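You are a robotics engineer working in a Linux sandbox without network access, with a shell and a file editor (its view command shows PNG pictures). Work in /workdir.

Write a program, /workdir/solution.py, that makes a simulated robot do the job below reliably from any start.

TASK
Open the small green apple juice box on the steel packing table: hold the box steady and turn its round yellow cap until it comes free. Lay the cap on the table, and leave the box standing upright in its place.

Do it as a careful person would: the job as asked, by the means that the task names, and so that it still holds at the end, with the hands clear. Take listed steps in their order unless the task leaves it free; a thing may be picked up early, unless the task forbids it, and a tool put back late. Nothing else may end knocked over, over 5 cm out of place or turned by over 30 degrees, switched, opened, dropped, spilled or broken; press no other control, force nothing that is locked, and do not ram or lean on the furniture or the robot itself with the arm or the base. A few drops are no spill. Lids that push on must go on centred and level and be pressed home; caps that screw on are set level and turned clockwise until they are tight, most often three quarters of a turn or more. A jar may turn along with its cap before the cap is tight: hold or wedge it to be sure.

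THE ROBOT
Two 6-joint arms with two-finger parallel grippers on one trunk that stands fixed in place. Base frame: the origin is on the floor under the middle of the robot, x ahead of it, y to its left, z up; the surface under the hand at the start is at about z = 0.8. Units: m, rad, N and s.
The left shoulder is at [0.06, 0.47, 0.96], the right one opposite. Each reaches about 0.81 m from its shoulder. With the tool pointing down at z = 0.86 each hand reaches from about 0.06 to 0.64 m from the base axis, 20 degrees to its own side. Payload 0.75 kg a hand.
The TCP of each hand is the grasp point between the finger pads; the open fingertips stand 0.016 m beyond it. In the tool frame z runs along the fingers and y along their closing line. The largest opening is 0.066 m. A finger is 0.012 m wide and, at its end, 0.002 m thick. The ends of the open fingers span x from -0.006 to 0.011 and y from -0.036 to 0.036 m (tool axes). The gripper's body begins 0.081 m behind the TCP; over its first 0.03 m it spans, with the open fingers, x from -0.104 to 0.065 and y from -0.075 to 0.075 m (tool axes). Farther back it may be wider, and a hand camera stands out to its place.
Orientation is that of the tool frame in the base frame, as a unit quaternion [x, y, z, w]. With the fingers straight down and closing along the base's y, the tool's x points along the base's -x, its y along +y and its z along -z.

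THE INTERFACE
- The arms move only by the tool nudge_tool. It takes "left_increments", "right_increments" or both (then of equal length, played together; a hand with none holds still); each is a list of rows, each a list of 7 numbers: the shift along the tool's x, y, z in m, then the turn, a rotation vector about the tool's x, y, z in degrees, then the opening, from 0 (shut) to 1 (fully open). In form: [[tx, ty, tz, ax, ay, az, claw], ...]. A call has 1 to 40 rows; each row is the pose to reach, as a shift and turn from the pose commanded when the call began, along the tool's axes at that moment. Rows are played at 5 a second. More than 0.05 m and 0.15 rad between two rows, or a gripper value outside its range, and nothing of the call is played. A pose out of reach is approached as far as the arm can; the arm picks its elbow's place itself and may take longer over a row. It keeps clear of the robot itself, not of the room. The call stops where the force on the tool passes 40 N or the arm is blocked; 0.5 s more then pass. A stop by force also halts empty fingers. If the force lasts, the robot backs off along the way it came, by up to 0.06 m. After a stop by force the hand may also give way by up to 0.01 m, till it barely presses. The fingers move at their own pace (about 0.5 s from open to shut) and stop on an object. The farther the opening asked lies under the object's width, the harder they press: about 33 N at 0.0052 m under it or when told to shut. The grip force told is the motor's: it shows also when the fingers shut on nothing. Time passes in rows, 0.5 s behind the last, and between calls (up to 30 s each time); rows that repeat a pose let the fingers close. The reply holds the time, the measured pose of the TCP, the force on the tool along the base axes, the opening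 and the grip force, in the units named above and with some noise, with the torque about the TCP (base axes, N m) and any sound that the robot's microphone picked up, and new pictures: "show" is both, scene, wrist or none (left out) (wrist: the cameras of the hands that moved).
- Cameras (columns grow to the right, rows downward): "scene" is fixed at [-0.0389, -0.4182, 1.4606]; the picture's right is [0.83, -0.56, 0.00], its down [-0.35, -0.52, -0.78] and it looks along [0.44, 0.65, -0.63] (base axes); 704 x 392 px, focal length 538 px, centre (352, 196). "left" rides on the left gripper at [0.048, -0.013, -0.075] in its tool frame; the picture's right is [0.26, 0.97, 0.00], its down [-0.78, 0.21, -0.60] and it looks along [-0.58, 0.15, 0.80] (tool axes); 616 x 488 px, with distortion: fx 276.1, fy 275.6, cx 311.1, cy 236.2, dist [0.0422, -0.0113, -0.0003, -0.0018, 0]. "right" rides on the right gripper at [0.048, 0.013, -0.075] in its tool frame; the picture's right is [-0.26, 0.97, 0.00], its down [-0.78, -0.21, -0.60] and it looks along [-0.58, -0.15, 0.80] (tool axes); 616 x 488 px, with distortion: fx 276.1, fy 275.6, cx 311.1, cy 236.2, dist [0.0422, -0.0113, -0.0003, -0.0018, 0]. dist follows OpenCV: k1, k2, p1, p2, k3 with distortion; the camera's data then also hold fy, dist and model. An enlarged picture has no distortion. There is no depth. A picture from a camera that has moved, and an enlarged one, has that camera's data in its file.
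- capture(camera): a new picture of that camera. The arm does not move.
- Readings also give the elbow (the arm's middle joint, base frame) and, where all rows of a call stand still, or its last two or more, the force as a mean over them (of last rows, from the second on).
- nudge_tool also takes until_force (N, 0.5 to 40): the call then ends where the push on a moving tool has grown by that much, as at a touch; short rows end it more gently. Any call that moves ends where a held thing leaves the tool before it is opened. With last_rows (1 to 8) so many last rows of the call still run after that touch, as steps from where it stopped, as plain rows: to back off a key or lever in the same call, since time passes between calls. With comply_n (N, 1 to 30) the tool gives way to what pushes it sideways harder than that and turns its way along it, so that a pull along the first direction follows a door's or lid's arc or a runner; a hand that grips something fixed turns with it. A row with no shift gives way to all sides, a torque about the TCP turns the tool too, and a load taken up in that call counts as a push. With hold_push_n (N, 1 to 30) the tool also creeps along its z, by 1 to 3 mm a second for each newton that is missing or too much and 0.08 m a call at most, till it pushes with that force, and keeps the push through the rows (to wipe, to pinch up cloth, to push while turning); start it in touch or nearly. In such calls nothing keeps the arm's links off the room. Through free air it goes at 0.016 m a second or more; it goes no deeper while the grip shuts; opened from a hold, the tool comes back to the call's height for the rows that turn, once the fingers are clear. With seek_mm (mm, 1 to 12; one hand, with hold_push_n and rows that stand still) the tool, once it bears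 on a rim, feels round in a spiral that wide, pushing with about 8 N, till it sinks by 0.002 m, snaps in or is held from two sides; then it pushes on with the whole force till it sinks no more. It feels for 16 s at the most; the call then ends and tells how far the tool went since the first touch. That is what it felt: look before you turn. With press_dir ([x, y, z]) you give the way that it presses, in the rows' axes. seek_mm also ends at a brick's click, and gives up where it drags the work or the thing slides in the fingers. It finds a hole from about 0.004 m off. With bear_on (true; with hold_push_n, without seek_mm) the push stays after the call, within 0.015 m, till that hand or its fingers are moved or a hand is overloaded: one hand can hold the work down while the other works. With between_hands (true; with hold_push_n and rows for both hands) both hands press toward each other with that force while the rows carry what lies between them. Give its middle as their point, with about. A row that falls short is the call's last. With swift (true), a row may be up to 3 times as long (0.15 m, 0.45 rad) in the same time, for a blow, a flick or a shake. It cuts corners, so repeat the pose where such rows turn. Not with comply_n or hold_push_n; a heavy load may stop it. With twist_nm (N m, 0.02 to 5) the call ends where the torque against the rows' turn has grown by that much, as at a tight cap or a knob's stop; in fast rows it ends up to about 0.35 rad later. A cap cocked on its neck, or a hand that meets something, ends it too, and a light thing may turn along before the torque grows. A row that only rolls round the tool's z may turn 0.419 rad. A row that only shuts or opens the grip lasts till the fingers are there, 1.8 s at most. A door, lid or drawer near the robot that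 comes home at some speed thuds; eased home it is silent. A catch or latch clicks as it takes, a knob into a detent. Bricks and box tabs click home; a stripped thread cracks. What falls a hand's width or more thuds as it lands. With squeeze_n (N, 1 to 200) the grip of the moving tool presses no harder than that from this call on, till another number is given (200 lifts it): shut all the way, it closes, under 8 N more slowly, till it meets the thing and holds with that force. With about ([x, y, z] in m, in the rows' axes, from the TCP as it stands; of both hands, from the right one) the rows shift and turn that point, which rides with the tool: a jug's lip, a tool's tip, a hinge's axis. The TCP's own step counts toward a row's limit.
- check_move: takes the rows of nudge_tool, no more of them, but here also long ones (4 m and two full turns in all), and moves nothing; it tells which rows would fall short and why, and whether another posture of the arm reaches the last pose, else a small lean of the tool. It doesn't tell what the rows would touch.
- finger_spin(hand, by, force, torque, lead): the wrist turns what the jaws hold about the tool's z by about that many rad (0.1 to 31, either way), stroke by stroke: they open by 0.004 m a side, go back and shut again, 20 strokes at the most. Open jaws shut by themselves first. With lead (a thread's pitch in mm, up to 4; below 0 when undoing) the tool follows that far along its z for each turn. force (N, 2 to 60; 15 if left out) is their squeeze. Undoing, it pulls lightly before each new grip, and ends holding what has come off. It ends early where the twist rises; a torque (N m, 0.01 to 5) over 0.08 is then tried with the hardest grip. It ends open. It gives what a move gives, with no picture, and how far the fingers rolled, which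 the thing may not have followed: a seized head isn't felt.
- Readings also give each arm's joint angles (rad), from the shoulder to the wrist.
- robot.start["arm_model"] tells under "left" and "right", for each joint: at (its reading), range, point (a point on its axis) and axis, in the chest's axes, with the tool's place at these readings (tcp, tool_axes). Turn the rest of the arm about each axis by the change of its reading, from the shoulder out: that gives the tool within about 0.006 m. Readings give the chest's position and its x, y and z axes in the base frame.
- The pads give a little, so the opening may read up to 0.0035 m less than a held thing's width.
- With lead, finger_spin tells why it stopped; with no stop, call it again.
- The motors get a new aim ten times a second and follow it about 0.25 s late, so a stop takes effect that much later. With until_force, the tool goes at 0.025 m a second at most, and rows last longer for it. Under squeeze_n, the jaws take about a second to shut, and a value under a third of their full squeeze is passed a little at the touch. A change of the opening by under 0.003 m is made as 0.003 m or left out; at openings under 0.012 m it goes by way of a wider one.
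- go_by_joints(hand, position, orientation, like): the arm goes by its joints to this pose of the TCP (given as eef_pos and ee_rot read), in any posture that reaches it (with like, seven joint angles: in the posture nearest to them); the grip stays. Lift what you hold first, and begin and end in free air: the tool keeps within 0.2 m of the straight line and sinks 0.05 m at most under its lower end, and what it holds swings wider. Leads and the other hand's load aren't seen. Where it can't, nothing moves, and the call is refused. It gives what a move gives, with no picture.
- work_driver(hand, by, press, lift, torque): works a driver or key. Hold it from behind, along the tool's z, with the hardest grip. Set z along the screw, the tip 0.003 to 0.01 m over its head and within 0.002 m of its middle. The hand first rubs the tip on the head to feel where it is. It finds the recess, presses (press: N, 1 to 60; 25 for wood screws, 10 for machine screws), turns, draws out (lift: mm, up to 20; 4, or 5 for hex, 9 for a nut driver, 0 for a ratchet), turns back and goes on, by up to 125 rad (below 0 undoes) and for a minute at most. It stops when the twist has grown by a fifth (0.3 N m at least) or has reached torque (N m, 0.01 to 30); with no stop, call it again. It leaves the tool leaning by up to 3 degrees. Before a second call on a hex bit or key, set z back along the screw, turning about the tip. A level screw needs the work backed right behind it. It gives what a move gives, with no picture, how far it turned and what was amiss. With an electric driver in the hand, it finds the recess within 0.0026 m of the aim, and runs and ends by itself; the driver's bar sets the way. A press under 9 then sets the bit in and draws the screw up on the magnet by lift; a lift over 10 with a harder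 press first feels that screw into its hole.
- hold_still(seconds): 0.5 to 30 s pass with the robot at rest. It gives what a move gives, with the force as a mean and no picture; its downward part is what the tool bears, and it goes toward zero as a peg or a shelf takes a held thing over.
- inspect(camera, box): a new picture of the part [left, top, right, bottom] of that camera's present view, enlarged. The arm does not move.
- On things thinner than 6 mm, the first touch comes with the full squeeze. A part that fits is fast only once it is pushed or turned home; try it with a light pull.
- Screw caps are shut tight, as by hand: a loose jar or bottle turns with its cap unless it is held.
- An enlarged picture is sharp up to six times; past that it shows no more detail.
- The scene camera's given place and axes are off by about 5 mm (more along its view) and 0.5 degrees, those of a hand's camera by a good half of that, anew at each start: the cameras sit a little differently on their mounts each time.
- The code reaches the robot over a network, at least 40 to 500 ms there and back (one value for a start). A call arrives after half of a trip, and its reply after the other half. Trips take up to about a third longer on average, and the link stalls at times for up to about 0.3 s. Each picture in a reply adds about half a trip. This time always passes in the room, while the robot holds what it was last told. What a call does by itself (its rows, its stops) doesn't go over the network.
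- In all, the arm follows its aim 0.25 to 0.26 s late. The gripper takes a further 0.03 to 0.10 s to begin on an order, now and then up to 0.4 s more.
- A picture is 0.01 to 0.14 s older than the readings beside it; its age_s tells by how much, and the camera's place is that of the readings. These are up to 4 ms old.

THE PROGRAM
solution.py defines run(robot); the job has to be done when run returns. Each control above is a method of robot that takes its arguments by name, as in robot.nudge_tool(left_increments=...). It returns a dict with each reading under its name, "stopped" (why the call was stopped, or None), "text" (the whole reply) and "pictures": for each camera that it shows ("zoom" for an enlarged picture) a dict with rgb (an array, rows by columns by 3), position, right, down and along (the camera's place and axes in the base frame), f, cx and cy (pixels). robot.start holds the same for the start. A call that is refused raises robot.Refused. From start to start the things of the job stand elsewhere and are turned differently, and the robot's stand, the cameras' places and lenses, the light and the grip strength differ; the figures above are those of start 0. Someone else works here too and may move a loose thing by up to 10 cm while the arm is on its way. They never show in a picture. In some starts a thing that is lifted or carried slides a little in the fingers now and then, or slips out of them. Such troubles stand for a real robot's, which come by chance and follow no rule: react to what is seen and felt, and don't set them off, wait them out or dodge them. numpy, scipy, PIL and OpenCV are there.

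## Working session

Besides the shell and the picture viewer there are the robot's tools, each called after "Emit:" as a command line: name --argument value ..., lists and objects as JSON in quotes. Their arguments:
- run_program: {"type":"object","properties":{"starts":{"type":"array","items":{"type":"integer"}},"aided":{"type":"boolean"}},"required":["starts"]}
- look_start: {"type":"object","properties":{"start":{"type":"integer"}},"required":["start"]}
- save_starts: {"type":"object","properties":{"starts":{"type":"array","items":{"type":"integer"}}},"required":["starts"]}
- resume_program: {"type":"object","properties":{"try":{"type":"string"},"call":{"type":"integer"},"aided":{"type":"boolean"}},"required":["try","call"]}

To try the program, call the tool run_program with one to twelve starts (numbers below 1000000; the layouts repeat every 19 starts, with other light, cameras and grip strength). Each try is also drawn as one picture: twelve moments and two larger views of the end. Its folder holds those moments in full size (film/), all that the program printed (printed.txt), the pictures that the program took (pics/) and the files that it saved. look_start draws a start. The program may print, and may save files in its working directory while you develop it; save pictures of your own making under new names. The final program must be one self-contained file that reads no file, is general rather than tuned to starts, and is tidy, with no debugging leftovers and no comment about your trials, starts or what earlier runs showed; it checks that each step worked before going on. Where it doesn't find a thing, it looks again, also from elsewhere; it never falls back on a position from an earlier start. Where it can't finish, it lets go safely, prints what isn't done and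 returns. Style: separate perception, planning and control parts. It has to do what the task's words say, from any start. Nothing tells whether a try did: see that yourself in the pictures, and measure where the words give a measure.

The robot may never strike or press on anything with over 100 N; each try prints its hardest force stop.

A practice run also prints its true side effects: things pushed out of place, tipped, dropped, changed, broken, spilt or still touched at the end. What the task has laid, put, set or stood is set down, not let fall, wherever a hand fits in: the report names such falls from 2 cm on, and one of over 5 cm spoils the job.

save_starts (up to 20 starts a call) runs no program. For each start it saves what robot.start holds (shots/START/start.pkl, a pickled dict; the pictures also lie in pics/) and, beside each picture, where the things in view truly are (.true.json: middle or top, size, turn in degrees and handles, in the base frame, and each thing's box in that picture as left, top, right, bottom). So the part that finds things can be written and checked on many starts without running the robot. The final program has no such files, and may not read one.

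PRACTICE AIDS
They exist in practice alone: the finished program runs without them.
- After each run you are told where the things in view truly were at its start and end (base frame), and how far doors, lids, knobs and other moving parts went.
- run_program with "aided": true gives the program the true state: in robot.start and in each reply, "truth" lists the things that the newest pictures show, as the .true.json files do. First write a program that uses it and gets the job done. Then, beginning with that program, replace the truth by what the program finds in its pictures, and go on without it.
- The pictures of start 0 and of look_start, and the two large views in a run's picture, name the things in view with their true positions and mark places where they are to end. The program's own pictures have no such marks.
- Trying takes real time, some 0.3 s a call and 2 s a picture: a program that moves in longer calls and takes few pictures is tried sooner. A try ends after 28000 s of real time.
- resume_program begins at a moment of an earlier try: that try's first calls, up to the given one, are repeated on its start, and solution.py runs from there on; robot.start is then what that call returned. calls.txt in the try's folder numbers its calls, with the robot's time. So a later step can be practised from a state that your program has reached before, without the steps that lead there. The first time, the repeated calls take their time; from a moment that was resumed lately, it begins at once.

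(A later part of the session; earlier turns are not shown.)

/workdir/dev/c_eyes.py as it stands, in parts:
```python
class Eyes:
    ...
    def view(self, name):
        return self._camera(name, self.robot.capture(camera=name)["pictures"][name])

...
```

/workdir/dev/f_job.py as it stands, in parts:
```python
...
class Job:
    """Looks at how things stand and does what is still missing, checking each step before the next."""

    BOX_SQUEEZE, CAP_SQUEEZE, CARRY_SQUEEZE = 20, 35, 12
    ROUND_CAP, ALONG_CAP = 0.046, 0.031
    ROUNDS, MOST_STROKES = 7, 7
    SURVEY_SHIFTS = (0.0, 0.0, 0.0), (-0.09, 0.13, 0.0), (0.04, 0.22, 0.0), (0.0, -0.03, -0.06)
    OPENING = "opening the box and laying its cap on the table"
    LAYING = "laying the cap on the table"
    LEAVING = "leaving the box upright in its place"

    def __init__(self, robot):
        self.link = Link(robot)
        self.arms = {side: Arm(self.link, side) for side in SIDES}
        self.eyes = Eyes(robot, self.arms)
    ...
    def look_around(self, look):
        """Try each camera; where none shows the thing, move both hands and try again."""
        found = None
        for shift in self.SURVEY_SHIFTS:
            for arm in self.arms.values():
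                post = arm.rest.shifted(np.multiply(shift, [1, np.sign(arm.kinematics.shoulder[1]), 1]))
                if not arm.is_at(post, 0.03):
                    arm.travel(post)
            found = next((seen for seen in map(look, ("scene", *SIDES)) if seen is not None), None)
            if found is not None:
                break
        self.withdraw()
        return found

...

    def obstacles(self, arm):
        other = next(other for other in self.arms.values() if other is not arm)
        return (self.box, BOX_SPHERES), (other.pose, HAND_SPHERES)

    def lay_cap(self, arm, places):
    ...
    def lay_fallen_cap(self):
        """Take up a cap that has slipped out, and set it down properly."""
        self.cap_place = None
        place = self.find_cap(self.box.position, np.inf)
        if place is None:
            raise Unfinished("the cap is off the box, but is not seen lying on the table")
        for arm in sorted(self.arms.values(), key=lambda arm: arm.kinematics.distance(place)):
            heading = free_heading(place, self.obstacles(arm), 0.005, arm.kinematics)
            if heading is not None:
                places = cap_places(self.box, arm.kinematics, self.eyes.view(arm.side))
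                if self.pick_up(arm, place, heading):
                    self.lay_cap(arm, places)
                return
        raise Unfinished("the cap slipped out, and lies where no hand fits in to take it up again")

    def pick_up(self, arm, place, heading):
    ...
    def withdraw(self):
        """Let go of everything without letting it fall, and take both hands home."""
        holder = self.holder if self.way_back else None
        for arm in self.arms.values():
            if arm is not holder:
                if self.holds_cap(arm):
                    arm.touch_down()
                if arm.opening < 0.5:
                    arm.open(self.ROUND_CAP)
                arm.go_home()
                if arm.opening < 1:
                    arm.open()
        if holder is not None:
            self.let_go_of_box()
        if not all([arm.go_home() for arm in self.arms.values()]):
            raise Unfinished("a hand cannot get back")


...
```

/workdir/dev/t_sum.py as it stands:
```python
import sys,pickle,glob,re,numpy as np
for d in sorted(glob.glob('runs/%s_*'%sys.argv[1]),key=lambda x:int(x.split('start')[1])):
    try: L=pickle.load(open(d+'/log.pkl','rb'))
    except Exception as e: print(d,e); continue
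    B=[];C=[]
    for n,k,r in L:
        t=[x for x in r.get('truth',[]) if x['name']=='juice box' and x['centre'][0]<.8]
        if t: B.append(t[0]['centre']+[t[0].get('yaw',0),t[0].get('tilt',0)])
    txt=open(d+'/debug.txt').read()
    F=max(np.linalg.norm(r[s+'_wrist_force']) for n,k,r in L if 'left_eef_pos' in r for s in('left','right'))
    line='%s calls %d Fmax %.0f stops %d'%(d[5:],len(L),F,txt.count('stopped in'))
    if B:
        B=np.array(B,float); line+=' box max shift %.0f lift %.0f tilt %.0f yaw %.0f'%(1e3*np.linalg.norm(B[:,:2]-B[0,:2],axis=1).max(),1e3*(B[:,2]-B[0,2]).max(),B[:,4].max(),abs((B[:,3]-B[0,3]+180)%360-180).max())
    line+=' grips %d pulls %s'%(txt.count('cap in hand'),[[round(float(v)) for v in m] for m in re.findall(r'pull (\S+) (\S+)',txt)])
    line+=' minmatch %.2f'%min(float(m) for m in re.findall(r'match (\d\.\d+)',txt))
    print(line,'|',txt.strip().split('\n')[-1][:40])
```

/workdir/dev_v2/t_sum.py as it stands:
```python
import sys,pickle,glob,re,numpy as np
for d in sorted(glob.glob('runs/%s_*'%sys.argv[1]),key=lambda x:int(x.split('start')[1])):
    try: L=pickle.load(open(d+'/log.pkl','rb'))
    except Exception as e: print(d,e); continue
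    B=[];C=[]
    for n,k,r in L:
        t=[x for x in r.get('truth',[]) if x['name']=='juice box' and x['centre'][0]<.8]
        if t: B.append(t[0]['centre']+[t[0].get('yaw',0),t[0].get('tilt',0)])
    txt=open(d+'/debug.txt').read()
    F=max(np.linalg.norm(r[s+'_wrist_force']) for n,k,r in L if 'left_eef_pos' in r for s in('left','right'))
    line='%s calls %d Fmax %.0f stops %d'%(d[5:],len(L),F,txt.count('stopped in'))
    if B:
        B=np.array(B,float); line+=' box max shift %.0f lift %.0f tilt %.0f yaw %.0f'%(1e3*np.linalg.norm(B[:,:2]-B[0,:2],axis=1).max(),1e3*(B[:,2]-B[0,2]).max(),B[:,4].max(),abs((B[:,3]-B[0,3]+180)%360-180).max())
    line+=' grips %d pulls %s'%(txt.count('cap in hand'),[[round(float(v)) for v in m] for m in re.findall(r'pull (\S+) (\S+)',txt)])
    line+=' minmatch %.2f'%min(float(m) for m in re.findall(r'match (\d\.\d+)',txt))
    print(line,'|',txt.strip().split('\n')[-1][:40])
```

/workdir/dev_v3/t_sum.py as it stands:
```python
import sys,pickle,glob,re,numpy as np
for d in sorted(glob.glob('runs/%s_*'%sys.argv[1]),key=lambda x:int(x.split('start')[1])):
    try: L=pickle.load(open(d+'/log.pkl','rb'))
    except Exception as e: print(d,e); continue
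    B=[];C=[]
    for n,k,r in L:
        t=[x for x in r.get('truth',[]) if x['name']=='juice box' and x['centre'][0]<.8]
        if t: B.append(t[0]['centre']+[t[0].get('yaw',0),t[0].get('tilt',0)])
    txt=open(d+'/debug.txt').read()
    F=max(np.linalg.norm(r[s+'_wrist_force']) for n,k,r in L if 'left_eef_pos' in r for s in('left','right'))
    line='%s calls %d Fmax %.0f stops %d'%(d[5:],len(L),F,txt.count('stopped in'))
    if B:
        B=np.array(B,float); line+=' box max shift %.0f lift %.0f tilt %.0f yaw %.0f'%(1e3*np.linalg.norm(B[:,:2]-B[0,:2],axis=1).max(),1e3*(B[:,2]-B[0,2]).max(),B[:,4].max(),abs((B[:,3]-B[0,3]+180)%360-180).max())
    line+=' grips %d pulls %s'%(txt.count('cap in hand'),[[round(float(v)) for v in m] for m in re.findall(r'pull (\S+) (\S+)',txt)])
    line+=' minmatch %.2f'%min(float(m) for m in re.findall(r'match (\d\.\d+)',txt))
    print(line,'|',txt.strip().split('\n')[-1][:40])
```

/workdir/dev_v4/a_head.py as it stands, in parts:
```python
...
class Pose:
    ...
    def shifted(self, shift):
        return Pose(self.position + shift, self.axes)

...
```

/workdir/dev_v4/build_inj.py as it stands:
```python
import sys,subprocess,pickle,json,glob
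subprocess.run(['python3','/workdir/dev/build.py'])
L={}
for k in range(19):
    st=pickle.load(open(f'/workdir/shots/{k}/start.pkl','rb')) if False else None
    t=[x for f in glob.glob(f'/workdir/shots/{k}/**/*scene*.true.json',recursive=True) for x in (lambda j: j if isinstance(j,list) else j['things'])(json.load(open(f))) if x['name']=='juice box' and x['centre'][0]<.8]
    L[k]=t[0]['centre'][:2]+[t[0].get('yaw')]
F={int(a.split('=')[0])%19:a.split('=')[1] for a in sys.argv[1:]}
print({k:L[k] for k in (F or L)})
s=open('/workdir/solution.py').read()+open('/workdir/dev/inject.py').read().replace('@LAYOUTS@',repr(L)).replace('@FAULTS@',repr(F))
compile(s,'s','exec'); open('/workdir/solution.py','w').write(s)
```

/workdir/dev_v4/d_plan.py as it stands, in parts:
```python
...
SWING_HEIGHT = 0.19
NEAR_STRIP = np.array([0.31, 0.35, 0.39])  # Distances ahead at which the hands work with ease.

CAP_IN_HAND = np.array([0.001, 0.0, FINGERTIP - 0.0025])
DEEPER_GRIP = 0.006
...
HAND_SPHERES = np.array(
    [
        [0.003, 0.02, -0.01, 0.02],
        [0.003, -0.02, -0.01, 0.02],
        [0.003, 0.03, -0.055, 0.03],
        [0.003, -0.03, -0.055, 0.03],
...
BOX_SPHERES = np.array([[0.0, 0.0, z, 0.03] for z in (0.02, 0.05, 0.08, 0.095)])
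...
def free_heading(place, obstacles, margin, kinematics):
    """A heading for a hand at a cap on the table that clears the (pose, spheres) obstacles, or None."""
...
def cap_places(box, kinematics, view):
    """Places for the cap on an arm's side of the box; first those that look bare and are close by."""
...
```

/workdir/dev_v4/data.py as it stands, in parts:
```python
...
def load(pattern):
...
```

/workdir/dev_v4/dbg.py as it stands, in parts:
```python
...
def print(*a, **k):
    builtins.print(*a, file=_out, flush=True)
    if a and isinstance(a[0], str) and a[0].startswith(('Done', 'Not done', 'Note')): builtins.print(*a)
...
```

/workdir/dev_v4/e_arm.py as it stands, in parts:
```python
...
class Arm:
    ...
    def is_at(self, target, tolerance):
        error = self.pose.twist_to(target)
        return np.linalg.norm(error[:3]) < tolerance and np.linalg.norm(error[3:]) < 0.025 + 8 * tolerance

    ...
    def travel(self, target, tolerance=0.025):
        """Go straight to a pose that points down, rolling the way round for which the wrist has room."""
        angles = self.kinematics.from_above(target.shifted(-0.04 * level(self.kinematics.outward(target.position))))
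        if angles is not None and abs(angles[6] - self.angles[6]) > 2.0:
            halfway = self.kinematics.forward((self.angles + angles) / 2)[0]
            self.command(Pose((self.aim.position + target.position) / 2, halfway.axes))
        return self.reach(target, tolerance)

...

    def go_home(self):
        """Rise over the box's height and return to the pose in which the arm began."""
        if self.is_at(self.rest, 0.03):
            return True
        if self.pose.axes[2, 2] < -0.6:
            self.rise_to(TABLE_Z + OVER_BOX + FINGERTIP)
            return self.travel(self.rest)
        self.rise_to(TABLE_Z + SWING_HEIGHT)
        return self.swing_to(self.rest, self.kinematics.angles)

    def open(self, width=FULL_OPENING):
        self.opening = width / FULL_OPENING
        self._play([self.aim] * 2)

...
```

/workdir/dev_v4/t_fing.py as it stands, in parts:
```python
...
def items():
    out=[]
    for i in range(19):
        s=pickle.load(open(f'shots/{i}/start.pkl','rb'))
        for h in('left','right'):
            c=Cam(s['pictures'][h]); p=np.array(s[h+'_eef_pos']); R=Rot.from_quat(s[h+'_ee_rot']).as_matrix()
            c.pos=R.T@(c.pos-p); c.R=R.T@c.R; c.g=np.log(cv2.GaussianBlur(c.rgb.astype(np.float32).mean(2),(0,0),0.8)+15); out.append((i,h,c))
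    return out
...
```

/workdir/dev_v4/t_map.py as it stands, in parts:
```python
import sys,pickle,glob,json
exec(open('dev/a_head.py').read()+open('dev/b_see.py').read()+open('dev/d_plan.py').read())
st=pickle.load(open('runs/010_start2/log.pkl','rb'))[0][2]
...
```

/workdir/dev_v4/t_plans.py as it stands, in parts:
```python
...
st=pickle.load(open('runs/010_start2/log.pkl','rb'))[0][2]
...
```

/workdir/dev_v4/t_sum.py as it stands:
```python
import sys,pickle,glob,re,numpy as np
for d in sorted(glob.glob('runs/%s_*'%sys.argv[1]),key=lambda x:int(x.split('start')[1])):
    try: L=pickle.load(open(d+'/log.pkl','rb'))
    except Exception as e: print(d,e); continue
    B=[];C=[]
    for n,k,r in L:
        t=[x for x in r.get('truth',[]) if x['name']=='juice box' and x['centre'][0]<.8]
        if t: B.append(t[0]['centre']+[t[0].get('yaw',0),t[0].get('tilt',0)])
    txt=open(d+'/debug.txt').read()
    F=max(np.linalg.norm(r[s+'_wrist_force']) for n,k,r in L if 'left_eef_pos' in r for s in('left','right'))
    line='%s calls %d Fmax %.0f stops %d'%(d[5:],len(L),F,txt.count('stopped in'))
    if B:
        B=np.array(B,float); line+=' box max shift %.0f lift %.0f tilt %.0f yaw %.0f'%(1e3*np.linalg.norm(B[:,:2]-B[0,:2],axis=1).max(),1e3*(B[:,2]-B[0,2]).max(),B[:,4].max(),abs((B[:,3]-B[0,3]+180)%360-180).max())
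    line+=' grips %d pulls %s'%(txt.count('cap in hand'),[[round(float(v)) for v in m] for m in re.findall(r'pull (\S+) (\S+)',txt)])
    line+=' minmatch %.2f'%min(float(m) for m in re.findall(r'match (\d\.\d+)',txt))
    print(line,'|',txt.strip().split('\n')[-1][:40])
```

```bash
cd /workdir; python3 dev/t_sum.py 048; grep -h released runs/048_*/debug.txt | tr '\n' ' '; echo; grep -n "INJECTED" runs/048_start600017/debug.txt; awk '/INJECTED/{f=1} f' runs/048_start600017/debug.txt | cut -c1-260 | head -70
```

```text
048_start600001 calls 86 Fmax 28 stops 0 box max shift 9 lift 1 tilt 2 yaw 2 grips 3 pulls [[10, 0], [19, 0], [31, 0]] minmatch 0.88 | Done: the box stands open in its place a
048_start600012 calls 113 Fmax 32 stops 0 box max shift 6 lift 5 tilt 2 yaw 3 grips 3 pulls [[2, 2], [5, 4], [6, 5], [9, 0], [21, 0], [34, 0]] minmatch 0.85 | Done: the box stands open in its place a
048_start600013 calls 114 Fmax 32 stops 0 box max shift 9 lift 7 tilt 2 yaw 2 grips 3 pulls [[2, 1], [6, 4], [2, 3], [8, 7], [10, 0], [16, 0], [28, 0]] minmatch 0.80 | Done: the box stands open in its place a
048_start600014 calls 109 Fmax 27 stops 0 box max shift 7 lift 6 tilt 3 yaw 4 grips 3 pulls [[5, 4], [4, 3], [10, 6], [9, 0], [18, 0], [31, 0]] minmatch 0.88 | Done: the box stands open in its place a
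048_start600015 calls 93 Fmax 27 stops 0 box max shift 3 lift 0 tilt 1 yaw 3 grips 3 pulls [[12, 0], [18, 0], [25, 0]] minmatch 0.92 | Done: the box stands open in its place a
048_start600016 calls 107 Fmax 33 stops 0 box max shift 8 lift 1 tilt 2 yaw 0 grips 4 pulls [[7, 0], [25, 0], [13, 0], [18, 0], [36, 0]] minmatch 0.88 | Done: the box stands open in its place a
048_start600017 calls 113 Fmax 37 stops 4 box max shift 6 lift 0 tilt 1 yaw 1 grips 3 pulls [[9, 0], [22, 0], [35, 0]] minmatch 0.02 | Not done: laying the cap on the table (a
048_start600018 calls 133 Fmax 37 stops 0 box max shift 4 lift 0 tilt 1 yaw 4 grips 3 pulls [[10, 0], [21, 0], [28, 0]] minmatch 0.87 | Done: the box stands open in its place a
048_start600019 calls 99 Fmax 33 stops 0 box max shift 5 lift 0 tilt 1 yaw 4 grips 3 pulls [[11, 0], [24, 0], [32, 0]] minmatch 0.85 | Done: the box stands open in its place a
048_start600021 calls 85 Fmax 27 stops 0 box max shift 5 lift 1 tilt 3 yaw 3 grips 3 pulls [[8, 0], [21, 0], [33, 0]] minmatch 0.91 | Done: the box stands open in its place a
048_start600022 calls 101 Fmax 34 stops 0 box max shift 5 lift 1 tilt 2 yaw 2 grips 3 pulls [[9, 0], [28, 0], [31, 0]] minmatch 0.87 | Done: the box stands open in its place a
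048_start600023 calls 89 Fmax 29 stops 0 box max shift 10 lift 0 tilt 1 yaw 1 grips 3 pulls [[11, 0], [20, 0], [32, 0]] minmatch 0.90 | Done: the box stands open in its place a
released [array([ 0.4, -0.8, 15.5])] released [array([-388.2,  111.5,   18.3]), array([ 3.4, -1.5, 16.3])] released [array([ 0.9, -0.2, 16.3])] released [array([ 3.5, -1.3, 16.5])] released [array([ 3. ,  3.5, 23.7])] released [array([-405.4,   60.5,   29.6]), array([12. ,  0.3, 25.4])] released [array([-287.3,   -8.9,   18. ]), array([ 1.2,  3.4, 16.2])] released [array([ 0.4,  0.1, 24.6])] released [array([-1.5, -3.7, 17.3])] released [array([ 4.5,  2. , 16.3])] released [array([ 4. ,  1.2, 16.2])] 
86:Note: INJECTED drop at [ 340.2 -129.3  957.8] 0.0
Note: INJECTED drop at [ 340.2 -129.3  957.8] 0.0
pull 34.899999999999935 0.0
   #58 t72.8 nudge r n1  p[ 340.3 -129.3  958. ] F[-2.1 -3.  -2.9] M[-0.1, -0.08, 0.04] w0.0 g25 q6 -1.58 
   #59 t74.1 nudge r n2  p[ 341.4 -129.7  958.4] F[-2.9 -3.1 -3.3] M[0.12, 0.05, 0.03] w45.7 g0 q6 -1.58 
   #60 t77.9 nudge r n16  p[ 339.1 -129.4  934.2] F[2.9 3.7 6. ] M[-0.42, 0.19, 0.05] w45.7 g0 q6 0.49 
top right #62: mid [ 385.4 -167.   904.2] yaw -1.4 lean [-4.9  4.8] match 0.02 moved [ 41.3 -33.7  26.3] deg [-2.7  0.7 -0.6]
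   #63 t79.8 nudge r n2  p[ 336.5 -130.3  953.8] F[-1.2 -1.5 -9.3] M[0.34, -0.19, 0.05] w45.7 g0 q6 0.50 
top right #65: mid [ 355.1 -134.   865.5] yaw 3.8 lean [-12.5   1.9] match 0.60 moved [ 11.   -0.7 -12.3] deg [-0.6 -6.8  4.7]
   #66 t83.2 nudge r n10  p[ 268.9 -230.7 1146.3] F[-1.1  0.2 -9.5] M[0.17, -0.27, 0.03] w45.7 g0 q6 0.84 
   #67 t84.2 nudge r n2  p[ 268.4 -231.7 1147.8] F[ 1.9  3.8 -4. ] M[-0.12, 0.08, 0.02] w65.8 g0 q6 0.85 
   #68 t85.1 nudge l n1  p[ 338.8 -127.   897.1] F[-13.   15.2   6.4] M[0.32, 0.05, 0.18] w46.2 g19 q6 0.77 
      TRUTH juice box [0.336, -0.136, 0.859] yaw 175.0 tilt 0 lid [0.259, -0.078, 0.805] yaw -34.0 tilt 180
   #69 t86.3 nudge l n2  p[ 339.8 -127.6  897.9] F[-10.6  14.    5.7] M[-0.15, 0.13, -0.01] w66.0 g0 q6 0.77 
      TRUTH juice box [0.337, -0.136, 0.859] yaw 175.0 tilt 0 lid [0.259, -0.078, 0.805] yaw -34.0 tilt 180
   #70 t87.8 nudge l n4  p[342.6 -77.6 902.3] F[ 11. -14. -10.] M[-0.27, 0.11, -0.1] w66.0 g0 q6 0.77 
   #71 t89.1 nudge l n3  p[339.7 -41.9 924.5] F[ 10.4 -12.3  -9.5] M[-0.27, 0.09, -0.13] w66.0 g0 q6 0.79 
   #72 t90.7 nudge l n5  p[345.8  20.2 936.4] F[ 11.5 -10.8  -7.6] M[-0.24, 0.12, -0.15] w66.0 g0 q6 0.83 
   #73 t92.0 nudge l n3  p[345.9  21.  988.4] F[-2.   1.  -8.6] M[-0.03, 0.04, 0.06] w66.0 g0 q6 1.02 
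   #74 t95.9 go_by l n0  p[ 291.4   18.1 1045.9] F[-5.  11.5 -5.9] M[-0.28, -0.22, 0.0] w66.0 g0 q6 1.09 
search scene capped False #76: mid [ 340.9 -138.6  880. ] yaw -3.6 lean [-0.  0.] match 0.91 
patches scene [array([262.4, -79.3, 800. ]), array([ 369.6, -167.5,  800. ]), array([ 378.1, -189. ,  800. ])] near [ 340.9 -138.6  800. ]
cap [262.2 -79.5 800. ] size 1.00 misfit 0.006
   #82 t101.5 nudge r n13  p[ 281.7 -107.2 1012.4] F[ -3.5 -32.8  16.4] M[3.51, -0.04, -1.17] w65.8 g0 q6 -0.29 right hand out of reach, approached as far as the arm can: row 12 (row 12: the arm would meet the other arm; short by 0.01 m and 0.07 rad)
   #83 t102.4 nudge r n3  p[ 282.  -106.4 1011.8] F[  0.5 -29.1  18.2] M[3.49, 0.02, -1.16] w65.8 g0 q6 -0.29 right hand out of reach, approached as far as the arm can: row 1 (row 1: the arm would meet the other arm; short by 0.02 m and 0.105 rad)
   #84 t103.2 nudge r n3  p[ 282.  -106.2 1011.5] F[  1.  -28.3  19.9] M[3.47, 0.03, -1.14] w65.8 g0 q6 -0.29 right hand out of reach, approached as far as the arm can: row 1 (row 1: the arm would meet the other arm; short by 0.021 m and 0.105 rad)
   #85 t106.1 nudge r n11  p[ 270.5 -210.4 1118.3] F[-2.5 -1.5 -8.8] M[0.24, -0.3, 0.02] w65.8 g0 q6 0.77 
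   #86 t107.0 nudge r n1  p[ 271.5 -215.1 1124.1] F[ 9.9 12.2 10.5] M[-0.36, 0.16, 0.03] w65.8 g0 q6 0.78 
search scene capped False #88: mid [ 340.9 -138.5  880. ] yaw -3.6 lean [-0.  0.] match 0.92 
patches scene [array([262.3, -79.6, 800. ]), array([ 369.6, -167.5,  800. ]), array([ 378.1, -189.3,  800. ])] near [ 340.9 -138.5  800. ]
cap [262.2 -79.5 800. ] size 1.00 misfit 0.005
   #94 t112.6 nudge r n13  p[ 267.7 -115.5 1007.2] F[ 1.1  3.4 -2.6] M[0.37, -0.13, 0.0] w65.8 g0 q6 -0.19 stopped in row 12 (right hand): the force on the tool passed its limit at 40 N (the readings are from after the stop) (hand on the other arm); the comman
   #95 t113.8 nudge r n3  p[281.9 -98.1 999. ] F[ -4.2 -30.7   8.1] M[3.27, 0.45, -1.14] w65.8 g0 q6 -0.37 right hand out of reach, approached as far as the arm can: row 3 (row 3: the arm would meet the other arm; short by 0.011 m and 0.07 rad) | the left wris
   #96 t114.7 nudge r n2  p[282.5 -97.7 998.9] F[ -0.1 -25.1  12.4] M[3.15, 0.42, -1.1] w65.8 g0 q6 -0.37 right hand out of reach, approached as far as the arm can: row 1 (row 1: the arm would meet the other arm; short by 0.019 m and 0.087 rad) | the left wris
   #97 t115.8 nudge l n2  p[ 300.8   28.8 1018.8] F[ 11.4 -22.8   7.9] M[0.83, 0.16, -0.07] w66.0 g0 q6 1.10 the left wrist leant on something, up to 12 N | stopped in row 2 (left hand): the force on the tool passed its limit at 40 N (the readings are from aft
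   #98 t117.1 nudge l n3  p[ 301.6   21.2 1028.7] F[ 17.8 -16.  -14.6] M[-0.12, 0.61, 0.15] w66.0 g0 q6 1.11 the left wrist leant on something, up to 12 N
   #99 t118.2 nudge l n1  p[ 300.6   18.9 1028.4] F[-0.2  2.4 -3.6] M[-0.19, -0.02, 0.0] w66.0 g0 q6 1.10 stopped in row 1 (left hand): the force on the tool passed its limit at 40 N (the readings are from after the stop) (hand on the other arm); the commanded
   #100 t119.6 nudge l n3  p[ 298.3   19.7 1030.6] F[ 2.  -3.4  2.6] M[0.13, 0.08, 0.02] w66.0 g0 q6 1.10 stopped in row 3 (left hand): the force on the tool passed its limit at 40 N (the readings are from after the stop) (hand on the other arm); the commanded
   #101 t120.6 nudge r n12  p[ 279.9 -112.  1019. ] F[ 8.4 19.4 -1.3] M[-0.43, -0.22, 0.2] w65.8 g0 q6 -0.22 right hand out of reach, approached as far as the arm can: row 2 (row 2: the arm would meet the other arm; short by 0.007 m and 0.052 rad) | the left w
   #102 t121.5 nudge r n10  p[ 279.8 -113.4 1019.5] F[ 8.8 17.7 -0.4] M[-0.19, -0.18, 0.19] w65.8 g0 q6 -0.22 right hand out of reach, approached as far as the arm can: row 1 (row 1: the arm would meet the other arm; short by 0.018 m and 0.122 rad) | the left 
   #103 t122.4 nudge r n10  p[ 279.9 -113.7 1019.8] F[ 7.8 16.3  0. ] M[-0.22, -0.18, 0.17] w65.8 g0 q6 -0.22 right hand out of reach, approached as far as the arm can: row 1 (row 1: the arm would meet the other arm; short by 0.019 m and 0.122 rad)
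   #104 t123.2 nudge r n10  p[ 280.1 -113.9 1019.9] F[ 7.2 15.2 -1.2] M[-0.2, -0.15, 0.12] w65.8 g0 q6 -0.22 right hand out of reach, approached as far as the arm can: row 1 (row 1: the arm would meet the other arm; short by 0.018 m and 0.122 rad)
   #105 t124.1 nudge r n10  p[ 280.1 -114.1 1020. ] F[ 6.9 14.9 -1.6] M[-0.26, -0.17, 0.12] w65.8 g0 q6 -0.22 right hand out of reach, approached as far as the arm can: row 1 (row 1: the arm would meet the other arm; short by 0.019 m and 0.122 rad)
   #106 t125.0 nudge r n10  p[ 280.1 -114.3 1020.2] F[ 6.6 12.9 -1.5] M[-0.17, -0.1, 0.12] w65.8 g0 q6 -0.22 right hand out of reach, approached as far as the arm can: row 1 (row 1: the arm would meet the other arm; short by 0.019 m and 0.122 rad)
   #107 t125.8 nudge r n10  p[ 280.1 -114.6 1020.3] F[ 6.3 12.3 -2.3] M[-0.18, -0.13, 0.1] w65.8 g0 q6 -0.22 right hand out of reach, approached as far as the arm can: row 1 (row 1: the arm would meet the other arm; short by 0.019 m and 0.122 rad)
   #108 t126.7 nudge r n10  p[ 280.1 -114.7 1020.4] F[ 6.2 12.8 -1.6] M[-0.16, -0.08, 0.14] w65.8 g0 q6 -0.22 right hand out of reach, approached as far as the arm can: row 1 (row 1: the arm would meet the other arm; short by 0.019 m and 0.122 rad)
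   #109 t127.6 nudge r n10  p[ 280.1 -114.9 1020.5] F[ 5.3 12.2 -1.5] M[-0.19, -0.05, 0.14] w65.8 g0 q6 -0.21 right hand out of reach, approached as far as the arm can: row 1 (row 1: the arm would meet the other arm; short by 0.019 m and 0.122 rad)
   #110 t128.4 nudge r n10  p[ 280.2 -115.  1020.6] F[ 6.5 11.5 -3. ] M[-0.23, -0.11, 0.08] w65.8 g0 q6 -0.21 right hand out of reach, approached as far as the arm can: row 1 (row 1: the arm would meet the other arm; short by 0.018 m and 0.122 rad)
   #111 t129.3 nudge r n10  p[ 280.2 -115.1 1020.7] F[ 4.7 11.2 -2.5] M[-0.19, -0.05, 0.09] w65.8 g0 q6 -0.21 right hand out of reach, approached as far as the arm can: row 1 (row 1: the arm would meet the other arm; short by 0.018 m and 0.122 rad)
   #112 t130.2 nudge r n10  p[ 280.2 -115.  1020.7] F[ 6.  11.  -2.5] M[-0.24, -0.07, 0.06] w65.8 g0 q6 -0.21 right hand out of reach, approached as far as the arm can: row 1 (row 1: the arm would meet the other arm; short by 0.018 m and 0.122 rad)
Not done: laying the cap on the table (a hand cannot get back).
```

View /workdir/runs/048_start600017/film.png

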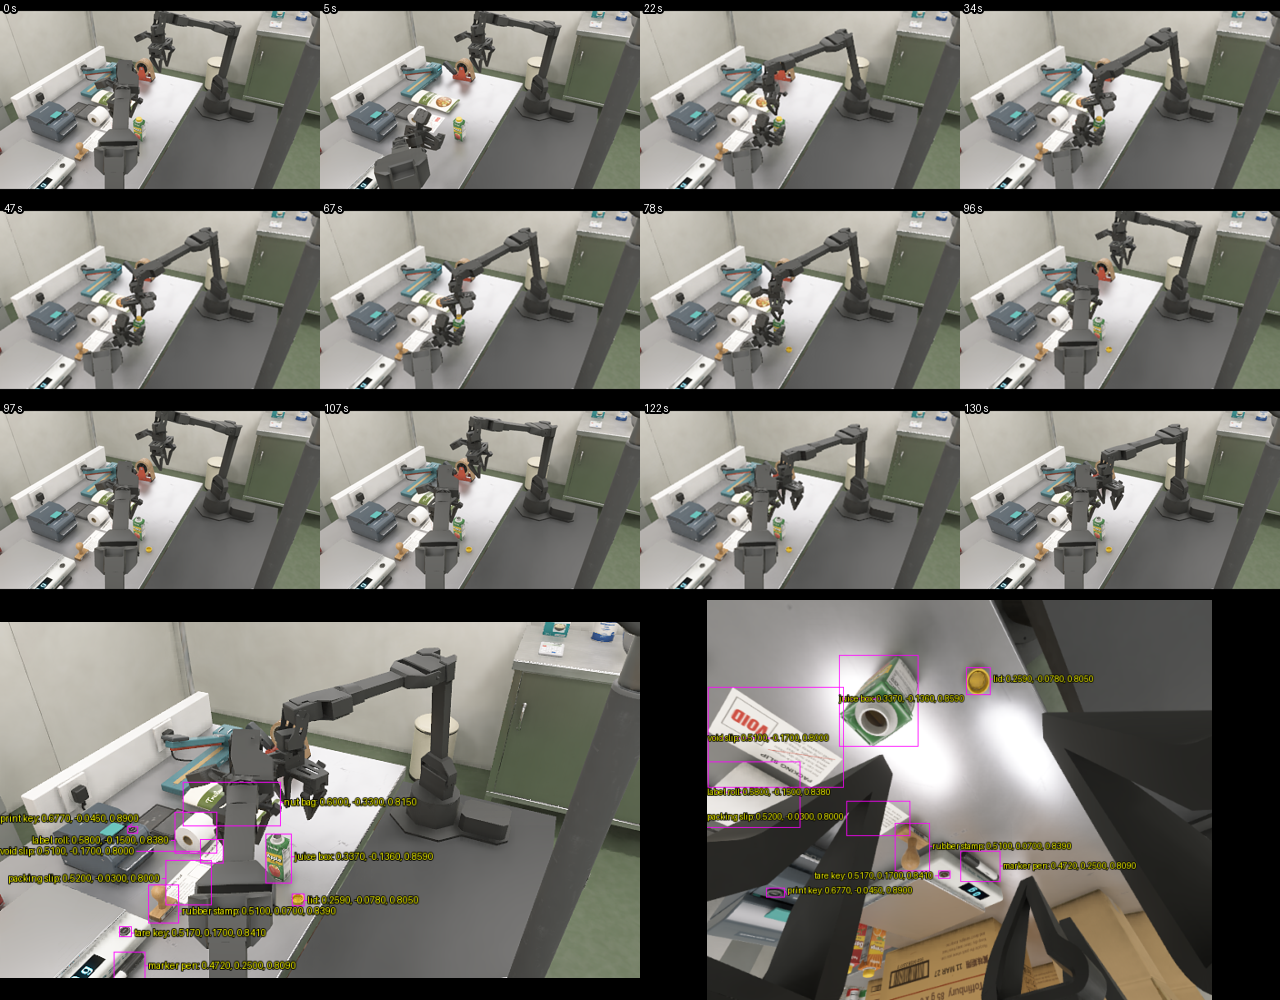

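```bash
cd /workdir; cat > /tmp/r.py <<'E'
import pickle,glob,numpy as np,json
R={}
for f in glob.glob('shots/*/start.pkl'):
    k=int(f.split('/')[1]); st=pickle.load(open(f,'rb'))
    R.setdefault(k%19,[]).append(np.r_[st['left_eef_pos'],st['right_eef_pos']])
for k in sorted(R):
    a=np.array(R[k]); print(k,len(a),np.round(a.mean(0),3),np.round(np.ptp(a,axis=0),3).max())
E
OMP_NUM_THREADS=1 timeout 300 python3 /tmp/r.py
```

```text
0 7 [ 0.285  0.118  1.067  0.302 -0.147  1.086] 0.084
1 7 [ 0.313  0.09   1.046  0.306 -0.177  1.084] 0.106
2 7 [ 0.343  0.216  1.068  0.3   -0.066  1.049] 0.096
3 7 [ 0.336  0.226  1.084  0.325 -0.079  1.036] 0.127
4 7 [ 0.316  0.265  1.108  0.325 -0.024  1.022] 0.114
5 6 [ 0.334  0.249  1.098  0.338 -0.058  1.028] 0.19
6 6 [ 0.315  0.382  1.084  0.378 -0.392  1.034] 0.474
7 6 [ 0.307  0.071  1.024  0.327 -0.381  1.118] 0.49
8 6 [ 0.338  0.245  1.09   0.326 -0.064  1.038] 0.188
9 6 [ 0.338  0.103  1.028  0.316 -0.201  1.088] 0.092
10 6 [ 0.344  0.262  1.082  0.328 -0.051  1.038] 0.168
11 6 [ 0.33   0.039  1.027  0.337 -0.298  1.114] 0.173
12 6 [ 0.341  0.298  1.106  0.31  -0.031  1.047] 0.107
13 6 [ 0.342  0.028  1.022  0.346 -0.323  1.1  ] 0.178
14 6 [ 0.323  0.077  1.038  0.336 -0.236  1.09 ] 0.139
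15 6 [ 0.317  0.055  1.05   0.344 -0.257  1.054] 0.072
16 6 [ 0.311  0.02   1.041  0.321 -0.3    1.124] 0.191
17 6 [ 0.325  0.189  1.07   0.309 -0.087  1.045] 0.114
18 6 [ 0.297  0.095  1.073  0.323 -0.178  1.054] 0.12
```

```bash
cd /workdir; cat > /tmp/r.py <<'E'
import pickle,glob,numpy as np,json
A=[]
for f in glob.glob('shots/*/start.pkl'):
    k=int(f.split('/')[1]); st=pickle.load(open(f,'rb'))
    A.append(np.r_[k,k%19,st['left_eef_pos'],st['right_eef_pos']])
A=np.array(A); np.set_printoptions(precision=3,suppress=True,linewidth=200)
print(A.min(0),A.max(0))
print(A[(A[:,3]>.33)|(A[:,6]<-.36)])
print(np.sort(A[:,3]-A[:,6])[:10])
for k in (6,7): print(A[A[:,1]==k])
E
OMP_NUM_THREADS=1 timeout 300 python3 /tmp/r.py; python3 - <<'E'
import json,glob
seen={}
for f in sorted(glob.glob('/workdir/shots/*/pics/*.true.json')+glob.glob('/workdir/shots/*/*.true.json')):
    k=int(f.split('/')[3])%19
    j=json.load(open(f)); j=j if isinstance(j,list) else j['things']
    for x in j:
        if 'foot_top_z' in x and x['foot_top_z'][1]>0.96 and x['centre'][0]<0.8 and abs(x['centre'][1])<0.95:
            seen.setdefault(x['name'],{})[k]=(x['centre'],x['size'],x['foot_top_z'])
for n,v in seen.items():
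    k=min(v,key=lambda k:abs(v[k][0][1])); print(n,k,v[k])
E
```

```text
[ 0.     0.     0.259 -0.021  1.021  0.262 -0.492  1.021] [600100.        18.         0.458      0.469      1.152      0.434      0.004      1.153]
[[600055.        16.         0.352      0.039      1.022      0.418     -0.418      1.08 ]
 [600083.         6.         0.339      0.407      1.1        0.396     -0.471      1.036]
 [600070.        12.         0.379      0.343      1.076      0.289     -0.02       1.048]
 [600008.         7.         0.29       0.008      1.022      0.326     -0.467      1.128]
 [     8.         8.         0.419      0.375      1.055      0.347     -0.067      1.023]
 [600069.        11.         0.288      0.036      1.051      0.379     -0.382      1.123]
 [     6.         6.         0.298      0.394      1.077      0.29       0.004      1.021]
 [600013.        12.         0.405      0.348      1.045      0.353     -0.029      1.022]
 [600065.         7.         0.396      0.469      1.036      0.279     -0.312      1.152]
 [600093.        16.         0.291      0.         1.059      0.341     -0.363      1.142]
 [600014.        13.         0.354      0.016      1.022      0.412     -0.402      1.051]
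 [600045.         6.         0.288      0.361      1.063      0.396     -0.471      1.037]
 [600026.         6.         0.291      0.385      1.057      0.396     -0.471      1.036]
 [600007.         6.         0.354      0.383      1.135      0.396     -0.471      1.036]
 [600064.         6.         0.319      0.361      1.073      0.396     -0.47       1.036]
 [600030.        10.         0.4        0.358      1.055      0.284     -0.061      1.07 ]
 [600046.         7.         0.29      -0.008      1.022      0.344     -0.492      1.105]
 [600006.         5.         0.458      0.389      1.045      0.352     -0.034      1.022]]
[0.196 0.203 0.207 0.215 0.221 0.225 0.225 0.227 0.232 0.236]
[[600083.         6.         0.339      0.407      1.1        0.396     -0.471      1.036]
 [     6.         6.         0.298      0.394      1.077      0.29       0.004      1.021]
 [600045.         6.         0.288      0.361      1.063      0.396     -0.471      1.037]
 [600026.         6.         0.291      0.385      1.057      0.396     -0.471      1.036]
 [600007.         6.         0.354      0.383      1.135      0.396     -0.471      1.036]
 [600064.         6.         0.319      0.361      1.073      0.396     -0.47       1.036]]
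[[600008.         7.         0.29       0.008      1.022      0.326     -0.467      1.128]
 [600065.         7.         0.396      0.469      1.036      0.279     -0.312      1.152]
 [600084.         7.         0.289     -0.021      1.022      0.285     -0.307      1.146]
 [     7.         7.         0.289     -0.016      1.022      0.371     -0.358      1.087]
 [600046.         7.         0.29      -0.008      1.022      0.344     -0.492      1.105]
 [600027.         7.         0.29      -0.006      1.022      0.355     -0.351      1.09 ]]
long parcel carton 7 ([0.39, 0.699, 0.901], [0.18, 0.208, 0.202], [0.8, 1.001])
```

```bash
cd /workdir; python3 - <<'E'
p='dev/f_job.py'; s=open(p).read()
s=s.replace("SURVEY_SHIFTS = (0.0, 0.0, 0.0), (-0.09, 0.13, 0.0), (0.04, 0.22, 0.0), (0.0, -0.03, -0.06)",
"SURVEY_SHIFTS = (0.0, 0.0, 0.0), (-0.09, 0.13, 0.0), (0.04, 0.22, 0.0), (0.0, 0.0, -0.06)\n    OUT_OF_THE_WAY = (0.0, 0.35, 0.0)")
s=s.replace('''                post = arm.rest.shifted(np.multiply(shift, [1, np.sign(arm.kinematics.shoulder[1]), 1]))
                if not arm.is_at(post, 0.03):
                    arm.travel(post)
''','''                arm.stand_by(shift)
''')
s=s.replace('''    def obstacles(self, arm):
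        other = next(other for other in self.arms.values() if other is not arm)
        return (self.box, BOX_SPHERES), (other.pose, HAND_SPHERES)
''','''    def other(self, arm):
        return next(other for other in self.arms.values() if other is not arm)

    def obstacles(self, arm):
        return (self.box, BOX_SPHERES), (self.other(arm).pose, HAND_SPHERES)
''')
s=s.replace('''            heading = free_heading(place, self.obstacles(arm), 0.005, arm.kinematics)
            if heading is not None:
                places = cap_places(self.box, arm.kinematics, self.eyes.view(arm.side))
                if self.pick_up(arm, place, heading):
''','''            heading = free_heading(place, [(self.box, BOX_SPHERES)], 0.005, arm.kinematics)
            if heading is not None:
                places = cap_places(self.box, arm.kinematics, self.eyes.view(arm.side))
                if self.other(arm).stand_by(self.OUT_OF_THE_WAY) and self.pick_up(arm, place, heading):
''')
s=s.replace('''        holder = self.holder if self.way_back else None
        for arm in self.arms.values():
''','''        holder = self.holder if self.way_back else None
        for arm in sorted(self.arms.values(), key=lambda arm: arm.height):
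''')
open(p,'w').write(s)
p='dev/e_arm.py'; s=open(p).read()
s=s.replace('''    def go_home(self):''','''    def stand_by(self, shift):
        """Wait at the first pose, shifted as far as there is room; a positive y is away from the other hand."""
        mirror = np.array([1, np.sign(self.kinematics.shoulder[1]), 1])
        room = np.maximum(FARTHEST_POST - mirror * self.rest.position, 0)
        post = self.rest.shifted(mirror * np.minimum(shift, room))
        return self.is_at(post, 0.03) or self.travel(post)

    def go_home(self):''')
open(p,'w').write(s)
p='dev/d_plan.py'; s=open(p).read()
s=s.replace("NEAR_STRIP = np.array([0.31, 0.35, 0.39])  # Distances ahead at which the hands work with ease.\n","NEAR_STRIP = np.array([0.31, 0.35, 0.39])  # Distances ahead at which the hands work with ease.\nFARTHEST_POST = np.array([0.40, 0.38, np.inf])  # A waiting hand keeps off the tall things at the table's ends.\n")
open(p,'w').write(s)
E
python3 dev/build_inj.py 600017=drop_pull:3 600024=place:-0.07:0.06 600025=place:-0.07:-0.07 600026=place:0.0:-0.1 600027=place:0.0:0.1 600028=blind 600029=blind 600030=drop_pull:3 600031=drop_pull:2 600032=drop_carry:0.5 600033=blind+drop_carry:1.0 600034=moved:0.0:0.08:2
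```

```text
1383 lines
{16: [0.333, -0.132, 176.0], 4: [0.35, 0.116, -170.0], 5: [0.398, 0.092, -99.0], 6: [0.24, 0.132, 85.0], 7: [0.382, -0.19, -42.0], 8: [0.241, 0.058, 73.0], 9: [0.371, -0.053, 110.0], 10: [0.424, 0.099, -36.0], 11: [0.429, -0.131, -52.0], 12: [0.391, 0.129, 70.0], 13: [0.338, -0.115, -137.0], 14: [0.37, -0.074, -5.0]}
```

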